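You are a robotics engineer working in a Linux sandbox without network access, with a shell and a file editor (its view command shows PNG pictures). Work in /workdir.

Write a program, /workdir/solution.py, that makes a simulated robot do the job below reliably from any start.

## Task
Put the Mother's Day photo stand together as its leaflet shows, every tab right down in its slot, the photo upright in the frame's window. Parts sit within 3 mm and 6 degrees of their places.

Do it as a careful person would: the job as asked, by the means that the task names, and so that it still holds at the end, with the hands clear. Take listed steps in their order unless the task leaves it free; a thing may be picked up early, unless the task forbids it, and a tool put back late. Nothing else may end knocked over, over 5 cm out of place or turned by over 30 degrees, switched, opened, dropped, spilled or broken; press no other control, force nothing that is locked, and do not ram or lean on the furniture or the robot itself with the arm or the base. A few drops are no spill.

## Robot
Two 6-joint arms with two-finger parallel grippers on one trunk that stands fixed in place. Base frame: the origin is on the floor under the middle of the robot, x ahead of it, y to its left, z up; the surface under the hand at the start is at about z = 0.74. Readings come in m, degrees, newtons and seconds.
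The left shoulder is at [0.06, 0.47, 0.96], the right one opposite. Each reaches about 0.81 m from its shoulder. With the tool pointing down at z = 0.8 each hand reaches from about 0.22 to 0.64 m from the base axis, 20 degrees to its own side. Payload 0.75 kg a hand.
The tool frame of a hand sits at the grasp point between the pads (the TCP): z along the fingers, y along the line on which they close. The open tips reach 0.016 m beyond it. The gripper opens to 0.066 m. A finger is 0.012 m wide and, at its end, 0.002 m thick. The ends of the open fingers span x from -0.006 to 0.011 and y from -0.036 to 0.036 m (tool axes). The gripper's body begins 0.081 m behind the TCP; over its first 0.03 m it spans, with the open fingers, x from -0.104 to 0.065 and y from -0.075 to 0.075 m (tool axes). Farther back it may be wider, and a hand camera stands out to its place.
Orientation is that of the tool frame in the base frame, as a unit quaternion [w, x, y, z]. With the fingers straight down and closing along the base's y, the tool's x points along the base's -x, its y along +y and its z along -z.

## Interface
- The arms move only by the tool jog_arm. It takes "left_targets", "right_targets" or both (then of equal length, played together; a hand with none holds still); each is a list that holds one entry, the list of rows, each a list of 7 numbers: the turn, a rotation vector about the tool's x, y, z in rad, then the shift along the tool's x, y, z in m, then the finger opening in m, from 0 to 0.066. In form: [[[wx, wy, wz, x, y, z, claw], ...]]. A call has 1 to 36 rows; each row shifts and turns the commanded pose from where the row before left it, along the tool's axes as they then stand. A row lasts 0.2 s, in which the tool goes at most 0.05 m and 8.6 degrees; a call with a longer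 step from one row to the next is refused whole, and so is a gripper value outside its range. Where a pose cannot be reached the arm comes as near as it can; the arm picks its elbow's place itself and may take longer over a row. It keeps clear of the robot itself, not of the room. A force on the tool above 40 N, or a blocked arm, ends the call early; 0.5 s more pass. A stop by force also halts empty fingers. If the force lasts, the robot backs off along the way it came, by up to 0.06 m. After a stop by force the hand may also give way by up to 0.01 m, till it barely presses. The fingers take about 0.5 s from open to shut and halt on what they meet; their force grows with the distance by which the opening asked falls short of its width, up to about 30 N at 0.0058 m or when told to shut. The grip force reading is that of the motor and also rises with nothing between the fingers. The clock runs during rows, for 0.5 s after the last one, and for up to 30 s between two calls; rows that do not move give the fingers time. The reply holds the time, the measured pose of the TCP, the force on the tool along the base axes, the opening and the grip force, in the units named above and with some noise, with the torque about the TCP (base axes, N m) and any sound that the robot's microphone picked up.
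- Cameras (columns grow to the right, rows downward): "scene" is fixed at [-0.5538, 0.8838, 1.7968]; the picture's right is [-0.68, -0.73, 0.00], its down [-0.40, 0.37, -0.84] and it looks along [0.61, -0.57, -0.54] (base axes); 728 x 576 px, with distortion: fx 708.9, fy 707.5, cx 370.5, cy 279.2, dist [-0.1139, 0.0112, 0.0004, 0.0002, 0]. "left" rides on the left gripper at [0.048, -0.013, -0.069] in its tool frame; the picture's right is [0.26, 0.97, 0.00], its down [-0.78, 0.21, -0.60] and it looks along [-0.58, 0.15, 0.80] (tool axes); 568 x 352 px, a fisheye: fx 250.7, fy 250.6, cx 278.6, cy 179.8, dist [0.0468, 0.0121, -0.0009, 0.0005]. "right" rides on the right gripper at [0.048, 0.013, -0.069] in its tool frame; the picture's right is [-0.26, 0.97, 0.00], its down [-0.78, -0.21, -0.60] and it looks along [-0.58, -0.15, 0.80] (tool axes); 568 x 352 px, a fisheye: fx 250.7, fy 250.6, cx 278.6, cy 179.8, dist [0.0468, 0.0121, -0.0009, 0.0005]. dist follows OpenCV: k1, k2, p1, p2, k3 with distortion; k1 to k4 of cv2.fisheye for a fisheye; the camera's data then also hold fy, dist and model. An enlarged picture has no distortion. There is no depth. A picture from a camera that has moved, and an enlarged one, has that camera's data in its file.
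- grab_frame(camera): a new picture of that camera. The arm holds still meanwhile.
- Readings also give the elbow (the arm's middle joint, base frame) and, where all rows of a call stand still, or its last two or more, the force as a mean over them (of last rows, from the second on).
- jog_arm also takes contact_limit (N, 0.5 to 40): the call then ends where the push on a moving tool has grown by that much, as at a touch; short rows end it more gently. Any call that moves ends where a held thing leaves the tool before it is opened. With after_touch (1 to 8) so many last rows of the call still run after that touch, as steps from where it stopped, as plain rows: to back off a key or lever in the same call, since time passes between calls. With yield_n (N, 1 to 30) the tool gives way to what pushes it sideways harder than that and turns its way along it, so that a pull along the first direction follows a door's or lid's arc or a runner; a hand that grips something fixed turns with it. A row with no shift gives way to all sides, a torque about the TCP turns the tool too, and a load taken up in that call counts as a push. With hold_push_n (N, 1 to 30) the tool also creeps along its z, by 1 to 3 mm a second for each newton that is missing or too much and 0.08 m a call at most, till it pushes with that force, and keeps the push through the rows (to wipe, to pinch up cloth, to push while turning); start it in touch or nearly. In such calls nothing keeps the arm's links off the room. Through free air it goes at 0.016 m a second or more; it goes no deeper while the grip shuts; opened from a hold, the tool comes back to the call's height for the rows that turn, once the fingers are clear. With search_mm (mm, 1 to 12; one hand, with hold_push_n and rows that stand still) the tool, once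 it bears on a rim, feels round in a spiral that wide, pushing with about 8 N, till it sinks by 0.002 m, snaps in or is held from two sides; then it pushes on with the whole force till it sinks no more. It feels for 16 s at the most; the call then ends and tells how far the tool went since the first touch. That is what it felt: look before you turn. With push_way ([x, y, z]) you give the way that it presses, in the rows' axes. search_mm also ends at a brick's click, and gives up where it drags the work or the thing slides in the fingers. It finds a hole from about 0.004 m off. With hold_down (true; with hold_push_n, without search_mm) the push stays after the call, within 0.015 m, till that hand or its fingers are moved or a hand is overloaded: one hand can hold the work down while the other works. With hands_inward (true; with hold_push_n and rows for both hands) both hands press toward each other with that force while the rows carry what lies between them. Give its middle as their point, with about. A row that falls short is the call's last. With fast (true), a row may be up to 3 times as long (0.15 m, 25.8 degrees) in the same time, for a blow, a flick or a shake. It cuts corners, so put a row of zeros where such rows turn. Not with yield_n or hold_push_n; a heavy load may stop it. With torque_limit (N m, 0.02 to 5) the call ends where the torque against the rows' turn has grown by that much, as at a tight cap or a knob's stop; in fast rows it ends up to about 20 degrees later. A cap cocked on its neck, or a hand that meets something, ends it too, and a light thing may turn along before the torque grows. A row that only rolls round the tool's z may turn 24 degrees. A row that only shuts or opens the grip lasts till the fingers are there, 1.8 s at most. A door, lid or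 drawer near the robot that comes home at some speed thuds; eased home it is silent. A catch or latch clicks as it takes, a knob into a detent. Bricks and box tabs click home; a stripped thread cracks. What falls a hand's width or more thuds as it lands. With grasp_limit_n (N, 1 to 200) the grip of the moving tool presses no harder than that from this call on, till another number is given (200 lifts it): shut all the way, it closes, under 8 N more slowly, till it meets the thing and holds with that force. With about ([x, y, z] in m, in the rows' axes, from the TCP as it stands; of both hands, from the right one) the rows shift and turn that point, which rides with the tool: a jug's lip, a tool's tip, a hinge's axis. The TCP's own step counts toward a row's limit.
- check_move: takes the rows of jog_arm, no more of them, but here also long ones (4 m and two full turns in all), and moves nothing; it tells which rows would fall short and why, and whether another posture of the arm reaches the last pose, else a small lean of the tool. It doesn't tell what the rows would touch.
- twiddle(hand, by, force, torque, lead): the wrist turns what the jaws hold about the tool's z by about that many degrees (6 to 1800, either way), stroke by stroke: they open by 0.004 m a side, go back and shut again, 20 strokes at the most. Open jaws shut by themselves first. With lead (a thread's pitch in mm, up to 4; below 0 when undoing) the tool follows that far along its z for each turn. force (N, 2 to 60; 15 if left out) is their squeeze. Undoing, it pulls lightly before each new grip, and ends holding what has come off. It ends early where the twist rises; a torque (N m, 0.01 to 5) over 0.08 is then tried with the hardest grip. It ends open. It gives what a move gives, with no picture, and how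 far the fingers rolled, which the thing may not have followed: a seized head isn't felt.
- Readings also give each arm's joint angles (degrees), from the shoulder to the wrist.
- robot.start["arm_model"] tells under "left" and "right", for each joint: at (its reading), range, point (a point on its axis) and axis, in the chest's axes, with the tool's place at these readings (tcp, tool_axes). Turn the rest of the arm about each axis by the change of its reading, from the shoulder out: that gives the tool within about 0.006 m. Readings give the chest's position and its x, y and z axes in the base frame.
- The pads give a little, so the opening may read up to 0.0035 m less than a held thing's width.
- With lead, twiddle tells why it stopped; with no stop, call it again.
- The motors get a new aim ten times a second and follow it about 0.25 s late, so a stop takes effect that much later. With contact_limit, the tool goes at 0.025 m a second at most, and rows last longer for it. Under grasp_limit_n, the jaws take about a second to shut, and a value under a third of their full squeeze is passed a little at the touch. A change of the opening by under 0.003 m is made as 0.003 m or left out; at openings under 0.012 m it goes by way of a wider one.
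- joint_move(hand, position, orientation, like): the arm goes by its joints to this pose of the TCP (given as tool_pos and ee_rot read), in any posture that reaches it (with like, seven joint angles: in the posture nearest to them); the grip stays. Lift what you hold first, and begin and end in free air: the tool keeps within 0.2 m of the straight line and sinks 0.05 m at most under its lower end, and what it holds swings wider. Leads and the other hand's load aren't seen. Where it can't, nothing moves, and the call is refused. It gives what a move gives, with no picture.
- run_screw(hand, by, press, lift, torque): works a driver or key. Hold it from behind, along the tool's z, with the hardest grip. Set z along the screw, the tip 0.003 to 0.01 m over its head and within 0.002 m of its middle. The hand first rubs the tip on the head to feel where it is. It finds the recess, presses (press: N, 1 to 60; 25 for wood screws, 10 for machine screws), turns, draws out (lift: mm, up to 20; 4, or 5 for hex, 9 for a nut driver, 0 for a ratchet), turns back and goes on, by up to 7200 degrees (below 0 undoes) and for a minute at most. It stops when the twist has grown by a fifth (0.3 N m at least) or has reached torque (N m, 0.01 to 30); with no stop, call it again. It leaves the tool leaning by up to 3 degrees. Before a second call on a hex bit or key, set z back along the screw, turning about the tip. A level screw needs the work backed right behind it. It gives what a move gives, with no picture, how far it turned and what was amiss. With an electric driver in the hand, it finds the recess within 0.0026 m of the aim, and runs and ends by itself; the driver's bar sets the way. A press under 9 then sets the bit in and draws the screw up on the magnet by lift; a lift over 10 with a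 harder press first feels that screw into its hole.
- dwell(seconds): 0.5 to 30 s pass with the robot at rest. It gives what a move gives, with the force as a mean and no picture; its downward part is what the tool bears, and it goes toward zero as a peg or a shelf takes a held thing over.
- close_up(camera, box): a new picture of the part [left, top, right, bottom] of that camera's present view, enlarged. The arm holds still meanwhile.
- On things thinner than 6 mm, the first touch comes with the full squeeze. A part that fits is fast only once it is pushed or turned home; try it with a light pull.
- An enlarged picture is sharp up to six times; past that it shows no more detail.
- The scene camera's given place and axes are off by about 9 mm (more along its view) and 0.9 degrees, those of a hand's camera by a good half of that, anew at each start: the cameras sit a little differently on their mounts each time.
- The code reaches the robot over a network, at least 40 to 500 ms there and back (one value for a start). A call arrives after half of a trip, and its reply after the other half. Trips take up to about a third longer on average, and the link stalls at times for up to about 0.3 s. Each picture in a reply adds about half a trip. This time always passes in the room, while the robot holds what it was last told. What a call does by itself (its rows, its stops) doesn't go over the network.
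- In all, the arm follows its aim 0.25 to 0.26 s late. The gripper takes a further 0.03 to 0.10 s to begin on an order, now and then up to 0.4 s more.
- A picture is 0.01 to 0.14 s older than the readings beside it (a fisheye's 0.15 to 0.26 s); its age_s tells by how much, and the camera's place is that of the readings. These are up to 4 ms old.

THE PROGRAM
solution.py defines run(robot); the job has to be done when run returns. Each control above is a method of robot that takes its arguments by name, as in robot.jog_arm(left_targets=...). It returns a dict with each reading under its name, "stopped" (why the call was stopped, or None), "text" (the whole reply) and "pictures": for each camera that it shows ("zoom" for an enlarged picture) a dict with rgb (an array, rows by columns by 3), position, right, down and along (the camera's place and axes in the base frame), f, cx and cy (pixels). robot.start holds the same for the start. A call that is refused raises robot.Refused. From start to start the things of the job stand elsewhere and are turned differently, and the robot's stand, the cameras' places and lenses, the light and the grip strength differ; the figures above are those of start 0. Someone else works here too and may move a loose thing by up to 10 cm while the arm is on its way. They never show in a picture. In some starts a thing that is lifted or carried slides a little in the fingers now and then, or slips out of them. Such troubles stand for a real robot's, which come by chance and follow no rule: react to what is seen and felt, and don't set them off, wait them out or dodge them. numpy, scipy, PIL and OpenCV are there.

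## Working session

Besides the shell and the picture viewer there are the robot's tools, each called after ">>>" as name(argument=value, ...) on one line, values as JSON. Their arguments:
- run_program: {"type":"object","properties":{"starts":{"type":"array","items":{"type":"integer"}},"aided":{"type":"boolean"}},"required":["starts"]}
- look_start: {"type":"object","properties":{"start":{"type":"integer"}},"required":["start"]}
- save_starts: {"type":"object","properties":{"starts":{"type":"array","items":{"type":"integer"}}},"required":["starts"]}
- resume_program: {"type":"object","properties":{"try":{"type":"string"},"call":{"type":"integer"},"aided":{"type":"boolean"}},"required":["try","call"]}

Start 0 reads:
t: 0.0
left_tool_pos: [0.3535, 0.0202, 0.9647]
left_ee_rot: [-0.003, 0.0, 1.0, 0.006]
left_ft_force: [0.2, 0.9, -1.3]
left_torque: [-0.02, 0.0, -0.02]
left_width: 0.0659
left_grip_force: 0.1
left_joint angles: [56.9, 40.6, 0.0, 46.5, 0.0, 93.7, 56.8]
left_elbow: [0.1909, 0.2691, 1.149]
right_tool_pos: [0.3772, -0.2629, 1.0402]
right_ee_rot: [-0.005, -0.001, 1.0, -0.005]
right_ft_force: [0.6, -0.3, -0.5]
right_torque: [-0.01, -0.01, -0.01]
right_width: 0.0659
right_grip_force: 0.1
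right_joint angles: [33.2, 4.4, 0.0, 88.4, -0.1, 88.1, 33.1]
right_elbow: [0.129, -0.4251, 1.2549]
chest position: [-0.0001, 0.0002, 0.9599]
chest axes: [[1.0, 0.0, 0.0], [0.0, 1.0, 0.0], [0.0, 0.0, 1.0]]
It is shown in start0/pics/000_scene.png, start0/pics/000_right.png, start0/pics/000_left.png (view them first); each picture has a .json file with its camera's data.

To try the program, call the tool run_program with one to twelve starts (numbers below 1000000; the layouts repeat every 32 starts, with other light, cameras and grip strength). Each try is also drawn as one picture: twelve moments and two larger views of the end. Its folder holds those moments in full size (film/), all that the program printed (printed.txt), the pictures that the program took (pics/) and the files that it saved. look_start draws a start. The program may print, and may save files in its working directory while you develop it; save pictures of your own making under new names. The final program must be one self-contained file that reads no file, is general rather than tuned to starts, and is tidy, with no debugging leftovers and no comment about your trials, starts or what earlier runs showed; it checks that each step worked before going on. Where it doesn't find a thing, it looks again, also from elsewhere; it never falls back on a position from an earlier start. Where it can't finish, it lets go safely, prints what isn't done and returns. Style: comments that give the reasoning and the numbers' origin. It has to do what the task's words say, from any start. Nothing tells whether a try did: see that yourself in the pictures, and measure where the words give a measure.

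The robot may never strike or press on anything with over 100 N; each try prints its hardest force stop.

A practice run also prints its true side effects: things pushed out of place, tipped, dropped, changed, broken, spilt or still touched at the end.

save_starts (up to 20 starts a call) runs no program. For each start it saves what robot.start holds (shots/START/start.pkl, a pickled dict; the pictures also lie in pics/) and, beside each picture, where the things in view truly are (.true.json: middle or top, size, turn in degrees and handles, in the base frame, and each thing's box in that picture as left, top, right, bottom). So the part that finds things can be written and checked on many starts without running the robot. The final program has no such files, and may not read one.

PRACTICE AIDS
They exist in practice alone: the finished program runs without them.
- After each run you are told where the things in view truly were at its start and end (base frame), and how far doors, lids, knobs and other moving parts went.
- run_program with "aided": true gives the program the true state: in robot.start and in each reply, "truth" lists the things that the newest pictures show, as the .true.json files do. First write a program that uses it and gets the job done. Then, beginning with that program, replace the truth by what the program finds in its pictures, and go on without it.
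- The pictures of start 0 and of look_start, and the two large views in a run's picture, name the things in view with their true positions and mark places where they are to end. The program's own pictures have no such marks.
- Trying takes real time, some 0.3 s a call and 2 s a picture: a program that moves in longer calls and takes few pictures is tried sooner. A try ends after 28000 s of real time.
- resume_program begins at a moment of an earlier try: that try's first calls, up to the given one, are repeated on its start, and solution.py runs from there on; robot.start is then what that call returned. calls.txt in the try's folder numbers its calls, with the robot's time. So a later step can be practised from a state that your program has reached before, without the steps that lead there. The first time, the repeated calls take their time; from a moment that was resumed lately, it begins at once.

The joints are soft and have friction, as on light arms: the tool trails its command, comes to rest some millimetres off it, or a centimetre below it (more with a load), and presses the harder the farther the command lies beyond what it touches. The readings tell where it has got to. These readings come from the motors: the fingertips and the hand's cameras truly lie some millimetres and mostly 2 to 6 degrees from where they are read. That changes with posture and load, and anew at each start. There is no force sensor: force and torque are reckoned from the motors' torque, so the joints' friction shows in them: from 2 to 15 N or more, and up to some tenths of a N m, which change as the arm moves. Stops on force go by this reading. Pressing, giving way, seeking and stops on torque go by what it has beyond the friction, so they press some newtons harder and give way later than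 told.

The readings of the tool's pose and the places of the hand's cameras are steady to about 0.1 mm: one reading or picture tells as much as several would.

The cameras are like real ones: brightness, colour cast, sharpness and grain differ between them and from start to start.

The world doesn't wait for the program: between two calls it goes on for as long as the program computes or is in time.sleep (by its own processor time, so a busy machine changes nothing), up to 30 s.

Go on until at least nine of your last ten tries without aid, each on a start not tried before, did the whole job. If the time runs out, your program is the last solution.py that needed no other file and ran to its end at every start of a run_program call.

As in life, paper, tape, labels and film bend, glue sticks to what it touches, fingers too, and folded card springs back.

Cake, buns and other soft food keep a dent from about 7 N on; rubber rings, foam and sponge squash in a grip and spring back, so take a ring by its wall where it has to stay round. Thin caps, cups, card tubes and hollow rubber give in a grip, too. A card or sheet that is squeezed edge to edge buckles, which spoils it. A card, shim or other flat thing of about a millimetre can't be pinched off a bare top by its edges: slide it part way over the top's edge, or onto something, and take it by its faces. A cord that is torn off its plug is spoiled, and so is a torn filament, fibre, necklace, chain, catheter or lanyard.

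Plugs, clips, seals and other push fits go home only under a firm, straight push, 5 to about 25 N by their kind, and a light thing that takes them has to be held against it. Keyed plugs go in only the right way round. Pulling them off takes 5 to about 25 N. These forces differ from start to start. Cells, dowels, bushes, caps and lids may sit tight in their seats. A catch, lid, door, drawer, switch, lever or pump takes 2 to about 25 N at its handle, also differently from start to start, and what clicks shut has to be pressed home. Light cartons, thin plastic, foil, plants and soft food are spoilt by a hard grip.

```bash
cd /workdir && ls -laR . | head -50 && cat start0/pics/*.json && nproc && free -g && python3 -c "import cv2, scipy, numpy; print(cv2.__version__, scipy.__version__, numpy.__version__)"; pip list 2>/dev/null
```

```text
.:
total 16
drwxr-xr-x  4 agent agent 4096 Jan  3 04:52 .
drwxr-xr-x 22 root  root  4096 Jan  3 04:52 ..
drwxr-xr-x  2 agent agent 4096 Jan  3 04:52 pics
drwxr-xr-x  3 agent agent 4096 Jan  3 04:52 start0

./pics:
total 8
drwxr-xr-x 2 agent agent 4096 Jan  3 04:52 .
drwxr-xr-x 4 agent agent 4096 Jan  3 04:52 ..

./start0:
total 12
drwxr-xr-x 3 agent agent 4096 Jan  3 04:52 .
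drwxr-xr-x 4 agent agent 4096 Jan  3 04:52 ..
drwxr-xr-x 2 agent agent 4096 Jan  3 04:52 pics

./start0/pics:
total 1180
drwxr-xr-x 2 agent agent   4096 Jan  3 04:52 .
drwxr-xr-x 3 agent agent   4096 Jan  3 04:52 ..
-rw-r--r-- 1 agent agent    272 Jan  1  1970 000_left.json
-rw-r--r-- 1 agent agent 340798 Jan  1  1970 000_left.png
-rw-r--r-- 1 agent agent    276 Jan  1  1970 000_right.json
-rw-r--r-- 1 agent agent 311136 Jan  1  1970 000_right.png
-rw-r--r-- 1 agent agent    276 Jan  1  1970 000_scene.json
-rw-r--r-- 1 agent agent 530858 Jan  1  1970 000_scene.png
{"position": [0.3057, 0.007, 1.0325], "right": [-0.2548, 0.9669, 0.0132], "down": [0.7805, 0.1976, 0.5931], "along": [0.5708, 0.1613, -0.805], "f": 250.7, "cx": 278.6, "cy": 179.8, "fy": 250.6, "dist": [0.0468, 0.0121, -0.0009, 0.0005], "model": "fisheye", "age_s": 0.188}{"position": [0.3301, -0.2487, 1.1102], "right": [0.2552, 0.9668, -0.0121], "down": [0.7829, -0.1993, 0.5893], "along": [0.5673, -0.1599, -0.8078], "f": 250.7, "cx": 278.6, "cy": 179.8, "fy": 250.6, "dist": [0.0468, 0.0121, -0.0009, 0.0005], "model": "fisheye", "age_s": 0.22}{"position": [-0.5538, 0.8838, 1.7968], "right": [-0.681, -0.7323, 0.0], "down": [-0.3975, 0.3697, -0.8398], "along": [0.615, -0.5719, -0.5429], "f": 708.9, "cx": 370.5, "cy": 279.2, "fy": 707.5, "dist": [-0.1139, 0.0112, 0.0004, 0.0002, 0], "model": "radial", "age_s": 0.063}2
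               total        used        free      shared  buff/cache   available
Mem:               3           0           3           0           0           3
Swap:              0           0           0
4.12.0 1.16.1 2.3.5
```

View /workdir/start0/pics/000_scene.png

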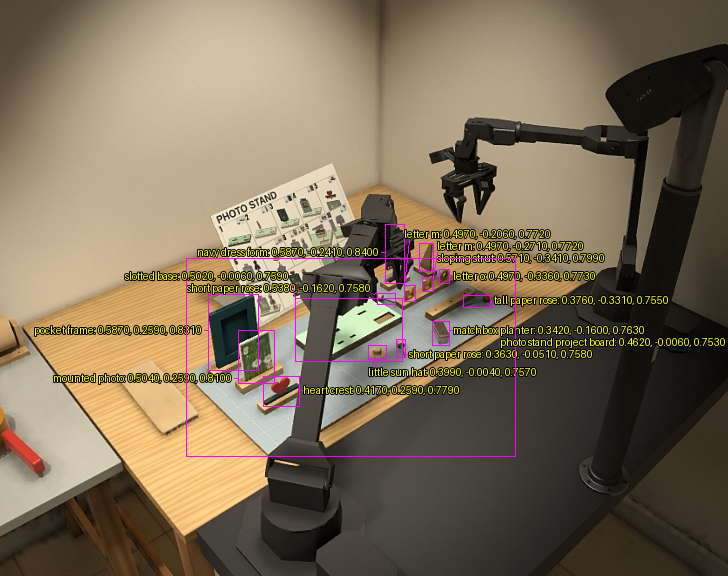

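View /workdir/start0/pics/000_right.png

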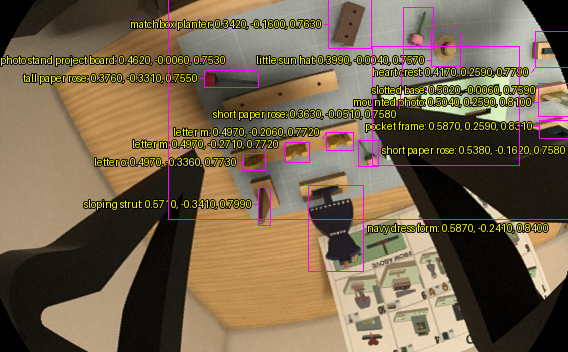

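View /workdir/start0/pics/000_left.png

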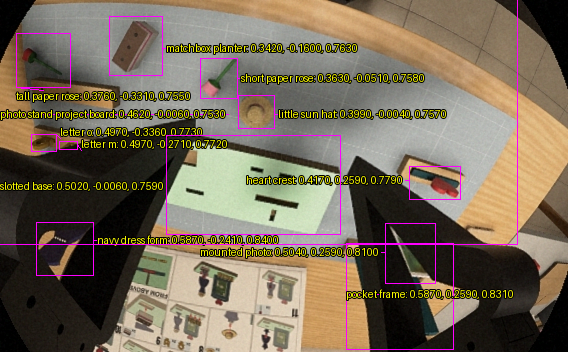

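>>> save_starts(starts=[0,1,2,3,4,5,6,7,8,9,10,11,12,13,14,15,16,17,18,19])

```text
shots/0: start.pkl, pics/000_scene.true.json, pics/000_right.true.json, pics/000_left.true.json
shots/1: start.pkl, pics/000_scene.true.json, pics/000_right.true.json, pics/000_left.true.json
shots/2: start.pkl, pics/000_scene.true.json, pics/000_right.true.json, pics/000_left.true.json
shots/3: start.pkl, pics/000_scene.true.json, pics/000_right.true.json, pics/000_left.true.json
shots/4: start.pkl, pics/000_scene.true.json, pics/000_right.true.json, pics/000_left.true.json
shots/5: start.pkl, pics/000_scene.true.json, pics/000_right.true.json, pics/000_left.true.json
shots/6: start.pkl, pics/000_scene.true.json, pics/000_right.true.json, pics/000_left.true.json
shots/7: start.pkl, pics/000_scene.true.json, pics/000_right.true.json, pics/000_left.true.json
shots/8: start.pkl, pics/000_scene.true.json, pics/000_right.true.json, pics/000_left.true.json
shots/9: start.pkl, pics/000_scene.true.json, pics/000_right.true.json, pics/000_left.true.json
shots/10: start.pkl, pics/000_scene.true.json, pics/000_right.true.json, pics/000_left.true.json
shots/11: start.pkl, pics/000_scene.true.json, pics/000_right.true.json, pics/000_left.true.json
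shots/12: start.pkl, pics/000_scene.true.json, pics/000_right.true.json, pics/000_left.true.json
shots/13: start.pkl, pics/000_scene.true.json, pics/000_right.true.json, pics/000_left.true.json
shots/14: start.pkl, pics/000_scene.true.json, pics/000_right.true.json, pics/000_left.true.json
shots/15: start.pkl, pics/000_scene.true.json, pics/000_right.true.json, pics/000_left.true.json
shots/16: start.pkl, pics/000_scene.true.json, pics/000_right.true.json, pics/000_left.true.json
shots/17: start.pkl, pics/000_scene.true.json, pics/000_right.true.json, pics/000_left.true.json
shots/18: start.pkl, pics/000_scene.true.json, pics/000_right.true.json, pics/000_left.true.json
shots/19: start.pkl, pics/000_scene.true.json, pics/000_right.true.json, pics/000_left.true.json
```

>>> look_start(start=1)

```text
t: 0.0
left_tool_pos: [0.2722, 0.1007, 1.0823]
left_ee_rot: [-0.004, 0.0, 1.0, 0.005]
left_ft_force: [0.0, -0.1, -0.5]
left_torque: [-0.02, 0.01, -0.02]
left_width: 0.0659
left_grip_force: 0.0
left_joint angles: [60.1, 14.3, 0.0, 66.8, 0.0, 99.6, 60.0]
left_elbow: [0.1261, 0.356, 1.236]
right_tool_pos: [0.4381, -0.3066, 1.0238]
right_ee_rot: [-0.006, -0.001, 1.0, -0.001]
right_ft_force: [0.1, 0.9, 0.1]
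right_torque: [-0.02, 0.02, 0.01]
right_width: 0.0659
right_grip_force: 0.0
right_joint angles: [23.3, 10.9, 0.0, 82.9, 0.2, 87.0, 23.1]
right_elbow: [0.1661, -0.4239, 1.2431]
chest position: [-0.0001, 0.0, 0.96]
chest axes: [[1.0, 0.0, 0.0], [0.0, 1.0, 0.0], [0.0, 0.0, 1.0]]
pictures: runs/002_start1/pics/000_scene.png, runs/002_start1/pics/000_right.png, runs/002_start1/pics/000_left.png
```

```bash
cd /workdir && ls shots/0/pics && cat shots/0/pics/000_scene.true.json && python3 -c "
import pickle
d=pickle.load(open('shots/0/start.pkl','rb'))
for k,v in d.items():
    if k!='pictures': print(k,repr(v))
for k,v in d['pictures'].items():
    print(k,{a:b for a,b in v.items() if a!='rgb'})
"
```

```text
000_left.json
000_left.png
000_left.true.json
000_right.json
000_right.png
000_right.true.json
000_scene.json
000_scene.png
000_scene.true.json
{"time_s": 0.0, "things": [{"name": "pocket frame", "centre": [0.587, 0.259, 0.831], "size": [0.113, 0.011, 0.163], "yaw": -90.0, "tilt": 0, "foot_top_z": [0.75, 0.913], "box": [208, 294, 258, 370]}, {"name": "mounted photo", "centre": [0.504, 0.259, 0.81], "size": [0.08, 0.002, 0.122], "yaw": -90.0, "tilt": 2, "foot_top_z": [0.749, 0.871], "box": [238, 330, 274, 383]}, {"name": "heart crest", "centre": [0.417, 0.259, 0.779], "size": [0.09, 0.01, 0.053], "yaw": -90.0, "tilt": 0, "foot_top_z": [0.752, 0.805], "box": [263, 376, 299, 406]}, {"name": "sloping strut", "centre": [0.571, -0.341, 0.799], "size": [0.007, 0.038, 0.098], "yaw": -90.0, "tilt": 0, "foot_top_z": [0.75, 0.848], "box": [419, 243, 433, 271]}, {"name": "navy dress form", "centre": [0.587, -0.241, 0.84], "size": [0.067, 0.007, 0.181], "yaw": -90.0, "tilt": 0, "foot_top_z": [0.75, 0.931], "box": [385, 224, 404, 283]}, {"name": "little sun hat", "centre": [0.399, -0.004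, 0.757], "size": [0.043, 0.043, 0.016], "yaw": -91.0, "tilt": 0, "foot_top_z": [0.749, 0.765], "box": [368, 345, 386, 359]}, {"name": "letter m", "centre": [0.497, -0.206, 0.772], "size": [0.032, 0.006, 0.045], "yaw": -90.0, "tilt": 0, "foot_top_z": [0.75, 0.795], "box": [404, 285, 415, 301]}, {"name": "letter o", "centre": [0.497, -0.336, 0.773], "size": [0.032, 0.006, 0.046], "yaw": -90.0, "tilt": 0, "foot_top_z": [0.75, 0.795], "box": [439, 269, 449, 283]}, {"name": "letter m", "centre": [0.497, -0.271, 0.772], "size": [0.032, 0.006, 0.045], "yaw": -90.0, "tilt": 0, "foot_top_z": [0.75, 0.795], "box": [422, 277, 433, 291]}, {"name": "matchbox planter", "centre": [0.342, -0.16, 0.763], "size": [0.054, 0.024, 0.028], "yaw": 150.0, "tilt": 0, "foot_top_z": [0.749, 0.777], "box": [432, 321, 449, 345]}, {"name": "short paper rose", "centre": [0.538, -0.162, 0.758], "size": [0.021, 0.021, 0.052], "yaw": 113.0, "tilt": 86, "foot_top_z": [0.743, 0.772], "box": [377, 293, 395, 304]}, {"name": "short paper rose", "centre": [0.363, -0.051, 0.758], "size": [0.021, 0.021, 0.052], "yaw": 59.0, "tilt": 86, "foot_top_z": [0.743, 0.772], "box": [396, 339, 405, 357]}, {"name": "tall paper rose", "centre": [0.376, -0.331, 0.755], "size": [0.021, 0.021, 0.074], "yaw": -25.0, "tilt": 83, "foot_top_z": [0.738, 0.773], "box": [463, 295, 490, 307]}, {"name": "photo stand project board", "centre": [0.462, -0.006, 0.753], "size": [0.76, 0.34, 0.027], "yaw": -90.0, "tilt": 0, "foot_top_z": [0.74, 0.767], "box": [186, 258, 515, 456]}, {"name": "slotted base", "centre": [0.502, -0.006, 0.759], "size": [0.25, 0.11, 0.02], "yaw": -90.0, "tilt": 0, "foot_top_z": [0.749, 0.769], "box": [295, 298, 402, 361]}]}stopped None
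text 't: 0.0\nleft_tool_pos: [0.3535, 0.0202, 0.9647]\nleft_ee_rot: [-0.003, 0.0, 1.0, 0.006]\nleft_ft_force: [0.2, 0.9, -1.3]\nleft_torque: [-0.02, 0.0, -0.02]\nleft_width: 0.0659\nleft_grip_force: 0.1\nleft_joint angles: [56.9, 40.6, 0.0, 46.5, 0.0, 93.7, 56.8]\nleft_elbow: [0.1909, 0.2691, 1.149]\nright_tool_pos: [0.3772, -0.2629, 1.0402]\nright_ee_rot: [-0.005, -0.001, 1.0, -0.005]\nright_ft_force: [0.6, -0.3, -0.5]\nright_torque: [-0.01, -0.01, -0.01]\nright_width: 0.0659\nright_grip_force: 0.1\nright_joint angles: [33.2, 4.4, 0.0, 88.4, -0.1, 88.1, 33.1]\nright_elbow: [0.129, -0.4251, 1.2549]\nchest position: [-0.0001, 0.0002, 0.9599]\nchest axes: [[1.0, 0.0, 0.0], [0.0, 1.0, 0.0], [0.0, 0.0, 1.0]]'
t 0.0
left_tool_pos [0.3535, 0.0202, 0.9647]
left_ee_rot [-0.003, 0.0, 1.0, 0.006]
left_ft_force [0.2, 0.9, -1.3]
left_torque [-0.02, 0.0, -0.02]
left_width 0.0659
left_grip_force 0.1
left_joint angles [56.9, 40.6, 0.0, 46.5, 0.0, 93.7, 56.8]
left_elbow [0.1909, 0.2691, 1.149]
right_tool_pos [0.3772, -0.2629, 1.0402]
right_ee_rot [-0.005, -0.001, 1.0, -0.005]
right_ft_force [0.6, -0.3, -0.5]
right_torque [-0.01, -0.01, -0.01]
right_width 0.0659
right_grip_force 0.1
right_joint angles [33.2, 4.4, 0.0, 88.4, -0.1, 88.1, 33.1]
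right_elbow [0.129, -0.4251, 1.2549]
chest position [-0.0001, 0.0002, 0.9599]
chest axes [[1.0, 0.0, 0.0], [0.0, 1.0, 0.0], [0.0, 0.0, 1.0]]
arm_model {'left': {'at': [56.89, 40.56, 0.0, 46.54, 0.0, 93.69, 56.8], 'range': [[-175.0, 175.0], [-104.0, 70.0], [0.0, 0.0], [2.0, 178.0], [-175.0, 175.0], [-105.0, 126.0], [-175.0, 175.0]], 'point': [[0.06, 0.47, -0.048], [0.06, 0.47, 0.0], [0.06, 0.47, 0.0], [0.1913, 0.2687, 0.1892], [0.3004, 0.1014, 0.1993], [0.355, 0.0177, 0.2043], [0.3542, 0.019, 0.0996]], 'axis': [[0.0, 0.0, -1.0], [0.8376, 0.5463, 0.0], [0.0, 0.0, 0.0], [0.8376, 0.5463, 0.0], [-0.5456, 0.8365, -0.0505], [0.8376, 0.5463, 0.0], [0.0075, -0.0116, 0.9999]], 'slides': [False, False, False, False, False, False, False], 'tcp': [0.3535, 0.0201, 0.0046], 'tool_axes': [[-1.0, 0.0008, 0.0068], [0.0009, 0.9999, 0.0116], [-0.0068, 0.0116, -0.9999]]}, 'right': {'at': [33.21, 4.38, 0.0, 88.42, -0.1, 88.05, 33.1], 'range': [[-175.0, 175.0], [-104.0, 70.0], [0.0, 0.0], [2.0, 178.0], [-175.0, 175.0], [-105.0, 126.0], [-175.0, 175.0]], 'point': [[0.06, -0.47, -0.0481], [0.06, -0.47, 0.0], [0.06, -0.47, 0.0], [0.1288, -0.4249, 0.2946], [0.296, -0.3155, 0.2848], [0.3795, -0.2608, 0.2799], [0.3783, -0.2618, 0.1752]], 'axis': [[0.0, 0.0, 1.0], [-0.5477, 0.8367, 0.0], [0.0, 0.0, 0.0], [-0.5477, 0.8367, 0.0], [0.8357, 0.5471, -0.0489], [-0.5478, 0.8366, -0.0017], [-0.0115, -0.0096, -0.9999]], 'slides': [False, False, False, False, False, False, False], 'tcp': [0.3773, -0.2627, 0.0802], 'tool_axes': [[-0.9999, -0.0012, 0.0107], [-0.0013, 1.0, -0.0096], [-0.0107, -0.0096, -0.9999]]}}
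scene {'position': array([-0.5538,  0.8838,  1.7968]), 'right': array([-0.681 , -0.7323,  0.    ]), 'down': array([-0.3975,  0.3697, -0.8398]), 'along': array([ 0.615 , -0.5719, -0.5429]), 'f': 708.9, 'cx': 370.5, 'cy': 279.2, 'fy': 707.5, 'dist': array([-0.1139,  0.0112,  0.0004,  0.0002,  0.    ]), 'model': 'radial', 'age_s': 0.063}
right {'position': array([ 0.3301, -0.2487,  1.1102]), 'right': array([ 0.2552,  0.9668, -0.0121]), 'down': array([ 0.7829, -0.1993,  0.5893]), 'along': array([ 0.5673, -0.1599, -0.8078]), 'f': 250.7, 'cx': 278.6, 'cy': 179.8, 'fy': 250.6, 'dist': array([ 0.0468,  0.0121, -0.0009,  0.0005]), 'model': 'fisheye', 'age_s': 0.22}
left {'position': array([0.3057, 0.007 , 1.0325]), 'right': array([-0.2548,  0.9669,  0.0132]), 'down': array([0.7805, 0.1976, 0.5931]), 'along': array([ 0.5708,  0.1613, -0.805 ]), 'f': 250.7, 'cx': 278.6, 'cy': 179.8, 'fy': 250.6, 'dist': array([ 0.0468,  0.0121, -0.0009,  0.0005]), 'model': 'fisheye', 'age_s': 0.188}
```

View /workdir/runs/002_start1/pics/000_scene.png

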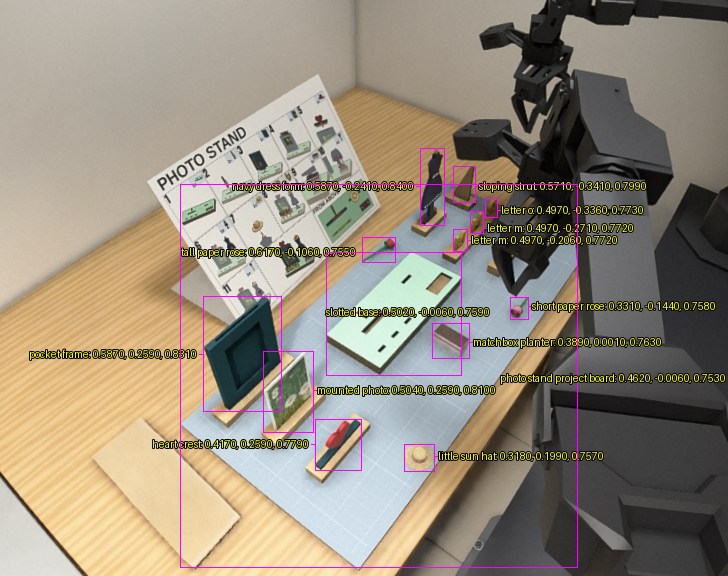

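>>> save_starts(starts=[20,21,22,23,24,25,26,27,28,29,30,31])

```text
shots/20: start.pkl, pics/000_scene.true.json, pics/000_right.true.json, pics/000_left.true.json
shots/21: start.pkl, pics/000_scene.true.json, pics/000_right.true.json, pics/000_left.true.json
shots/22: start.pkl, pics/000_scene.true.json, pics/000_right.true.json, pics/000_left.true.json
shots/23: start.pkl, pics/000_scene.true.json, pics/000_right.true.json, pics/000_left.true.json
shots/24: start.pkl, pics/000_scene.true.json, pics/000_right.true.json, pics/000_left.true.json
shots/25: start.pkl, pics/000_scene.true.json, pics/000_right.true.json, pics/000_left.true.json
shots/26: start.pkl, pics/000_scene.true.json, pics/000_right.true.json, pics/000_left.true.json
shots/27: start.pkl, pics/000_scene.true.json, pics/000_right.true.json, pics/000_left.true.json
shots/28: start.pkl, pics/000_scene.true.json, pics/000_right.true.json, pics/000_left.true.json
shots/29: start.pkl, pics/000_scene.true.json, pics/000_right.true.json, pics/000_left.true.json
shots/30: start.pkl, pics/000_scene.true.json, pics/000_right.true.json, pics/000_left.true.json
shots/31: start.pkl, pics/000_scene.true.json, pics/000_right.true.json, pics/000_left.true.json
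```

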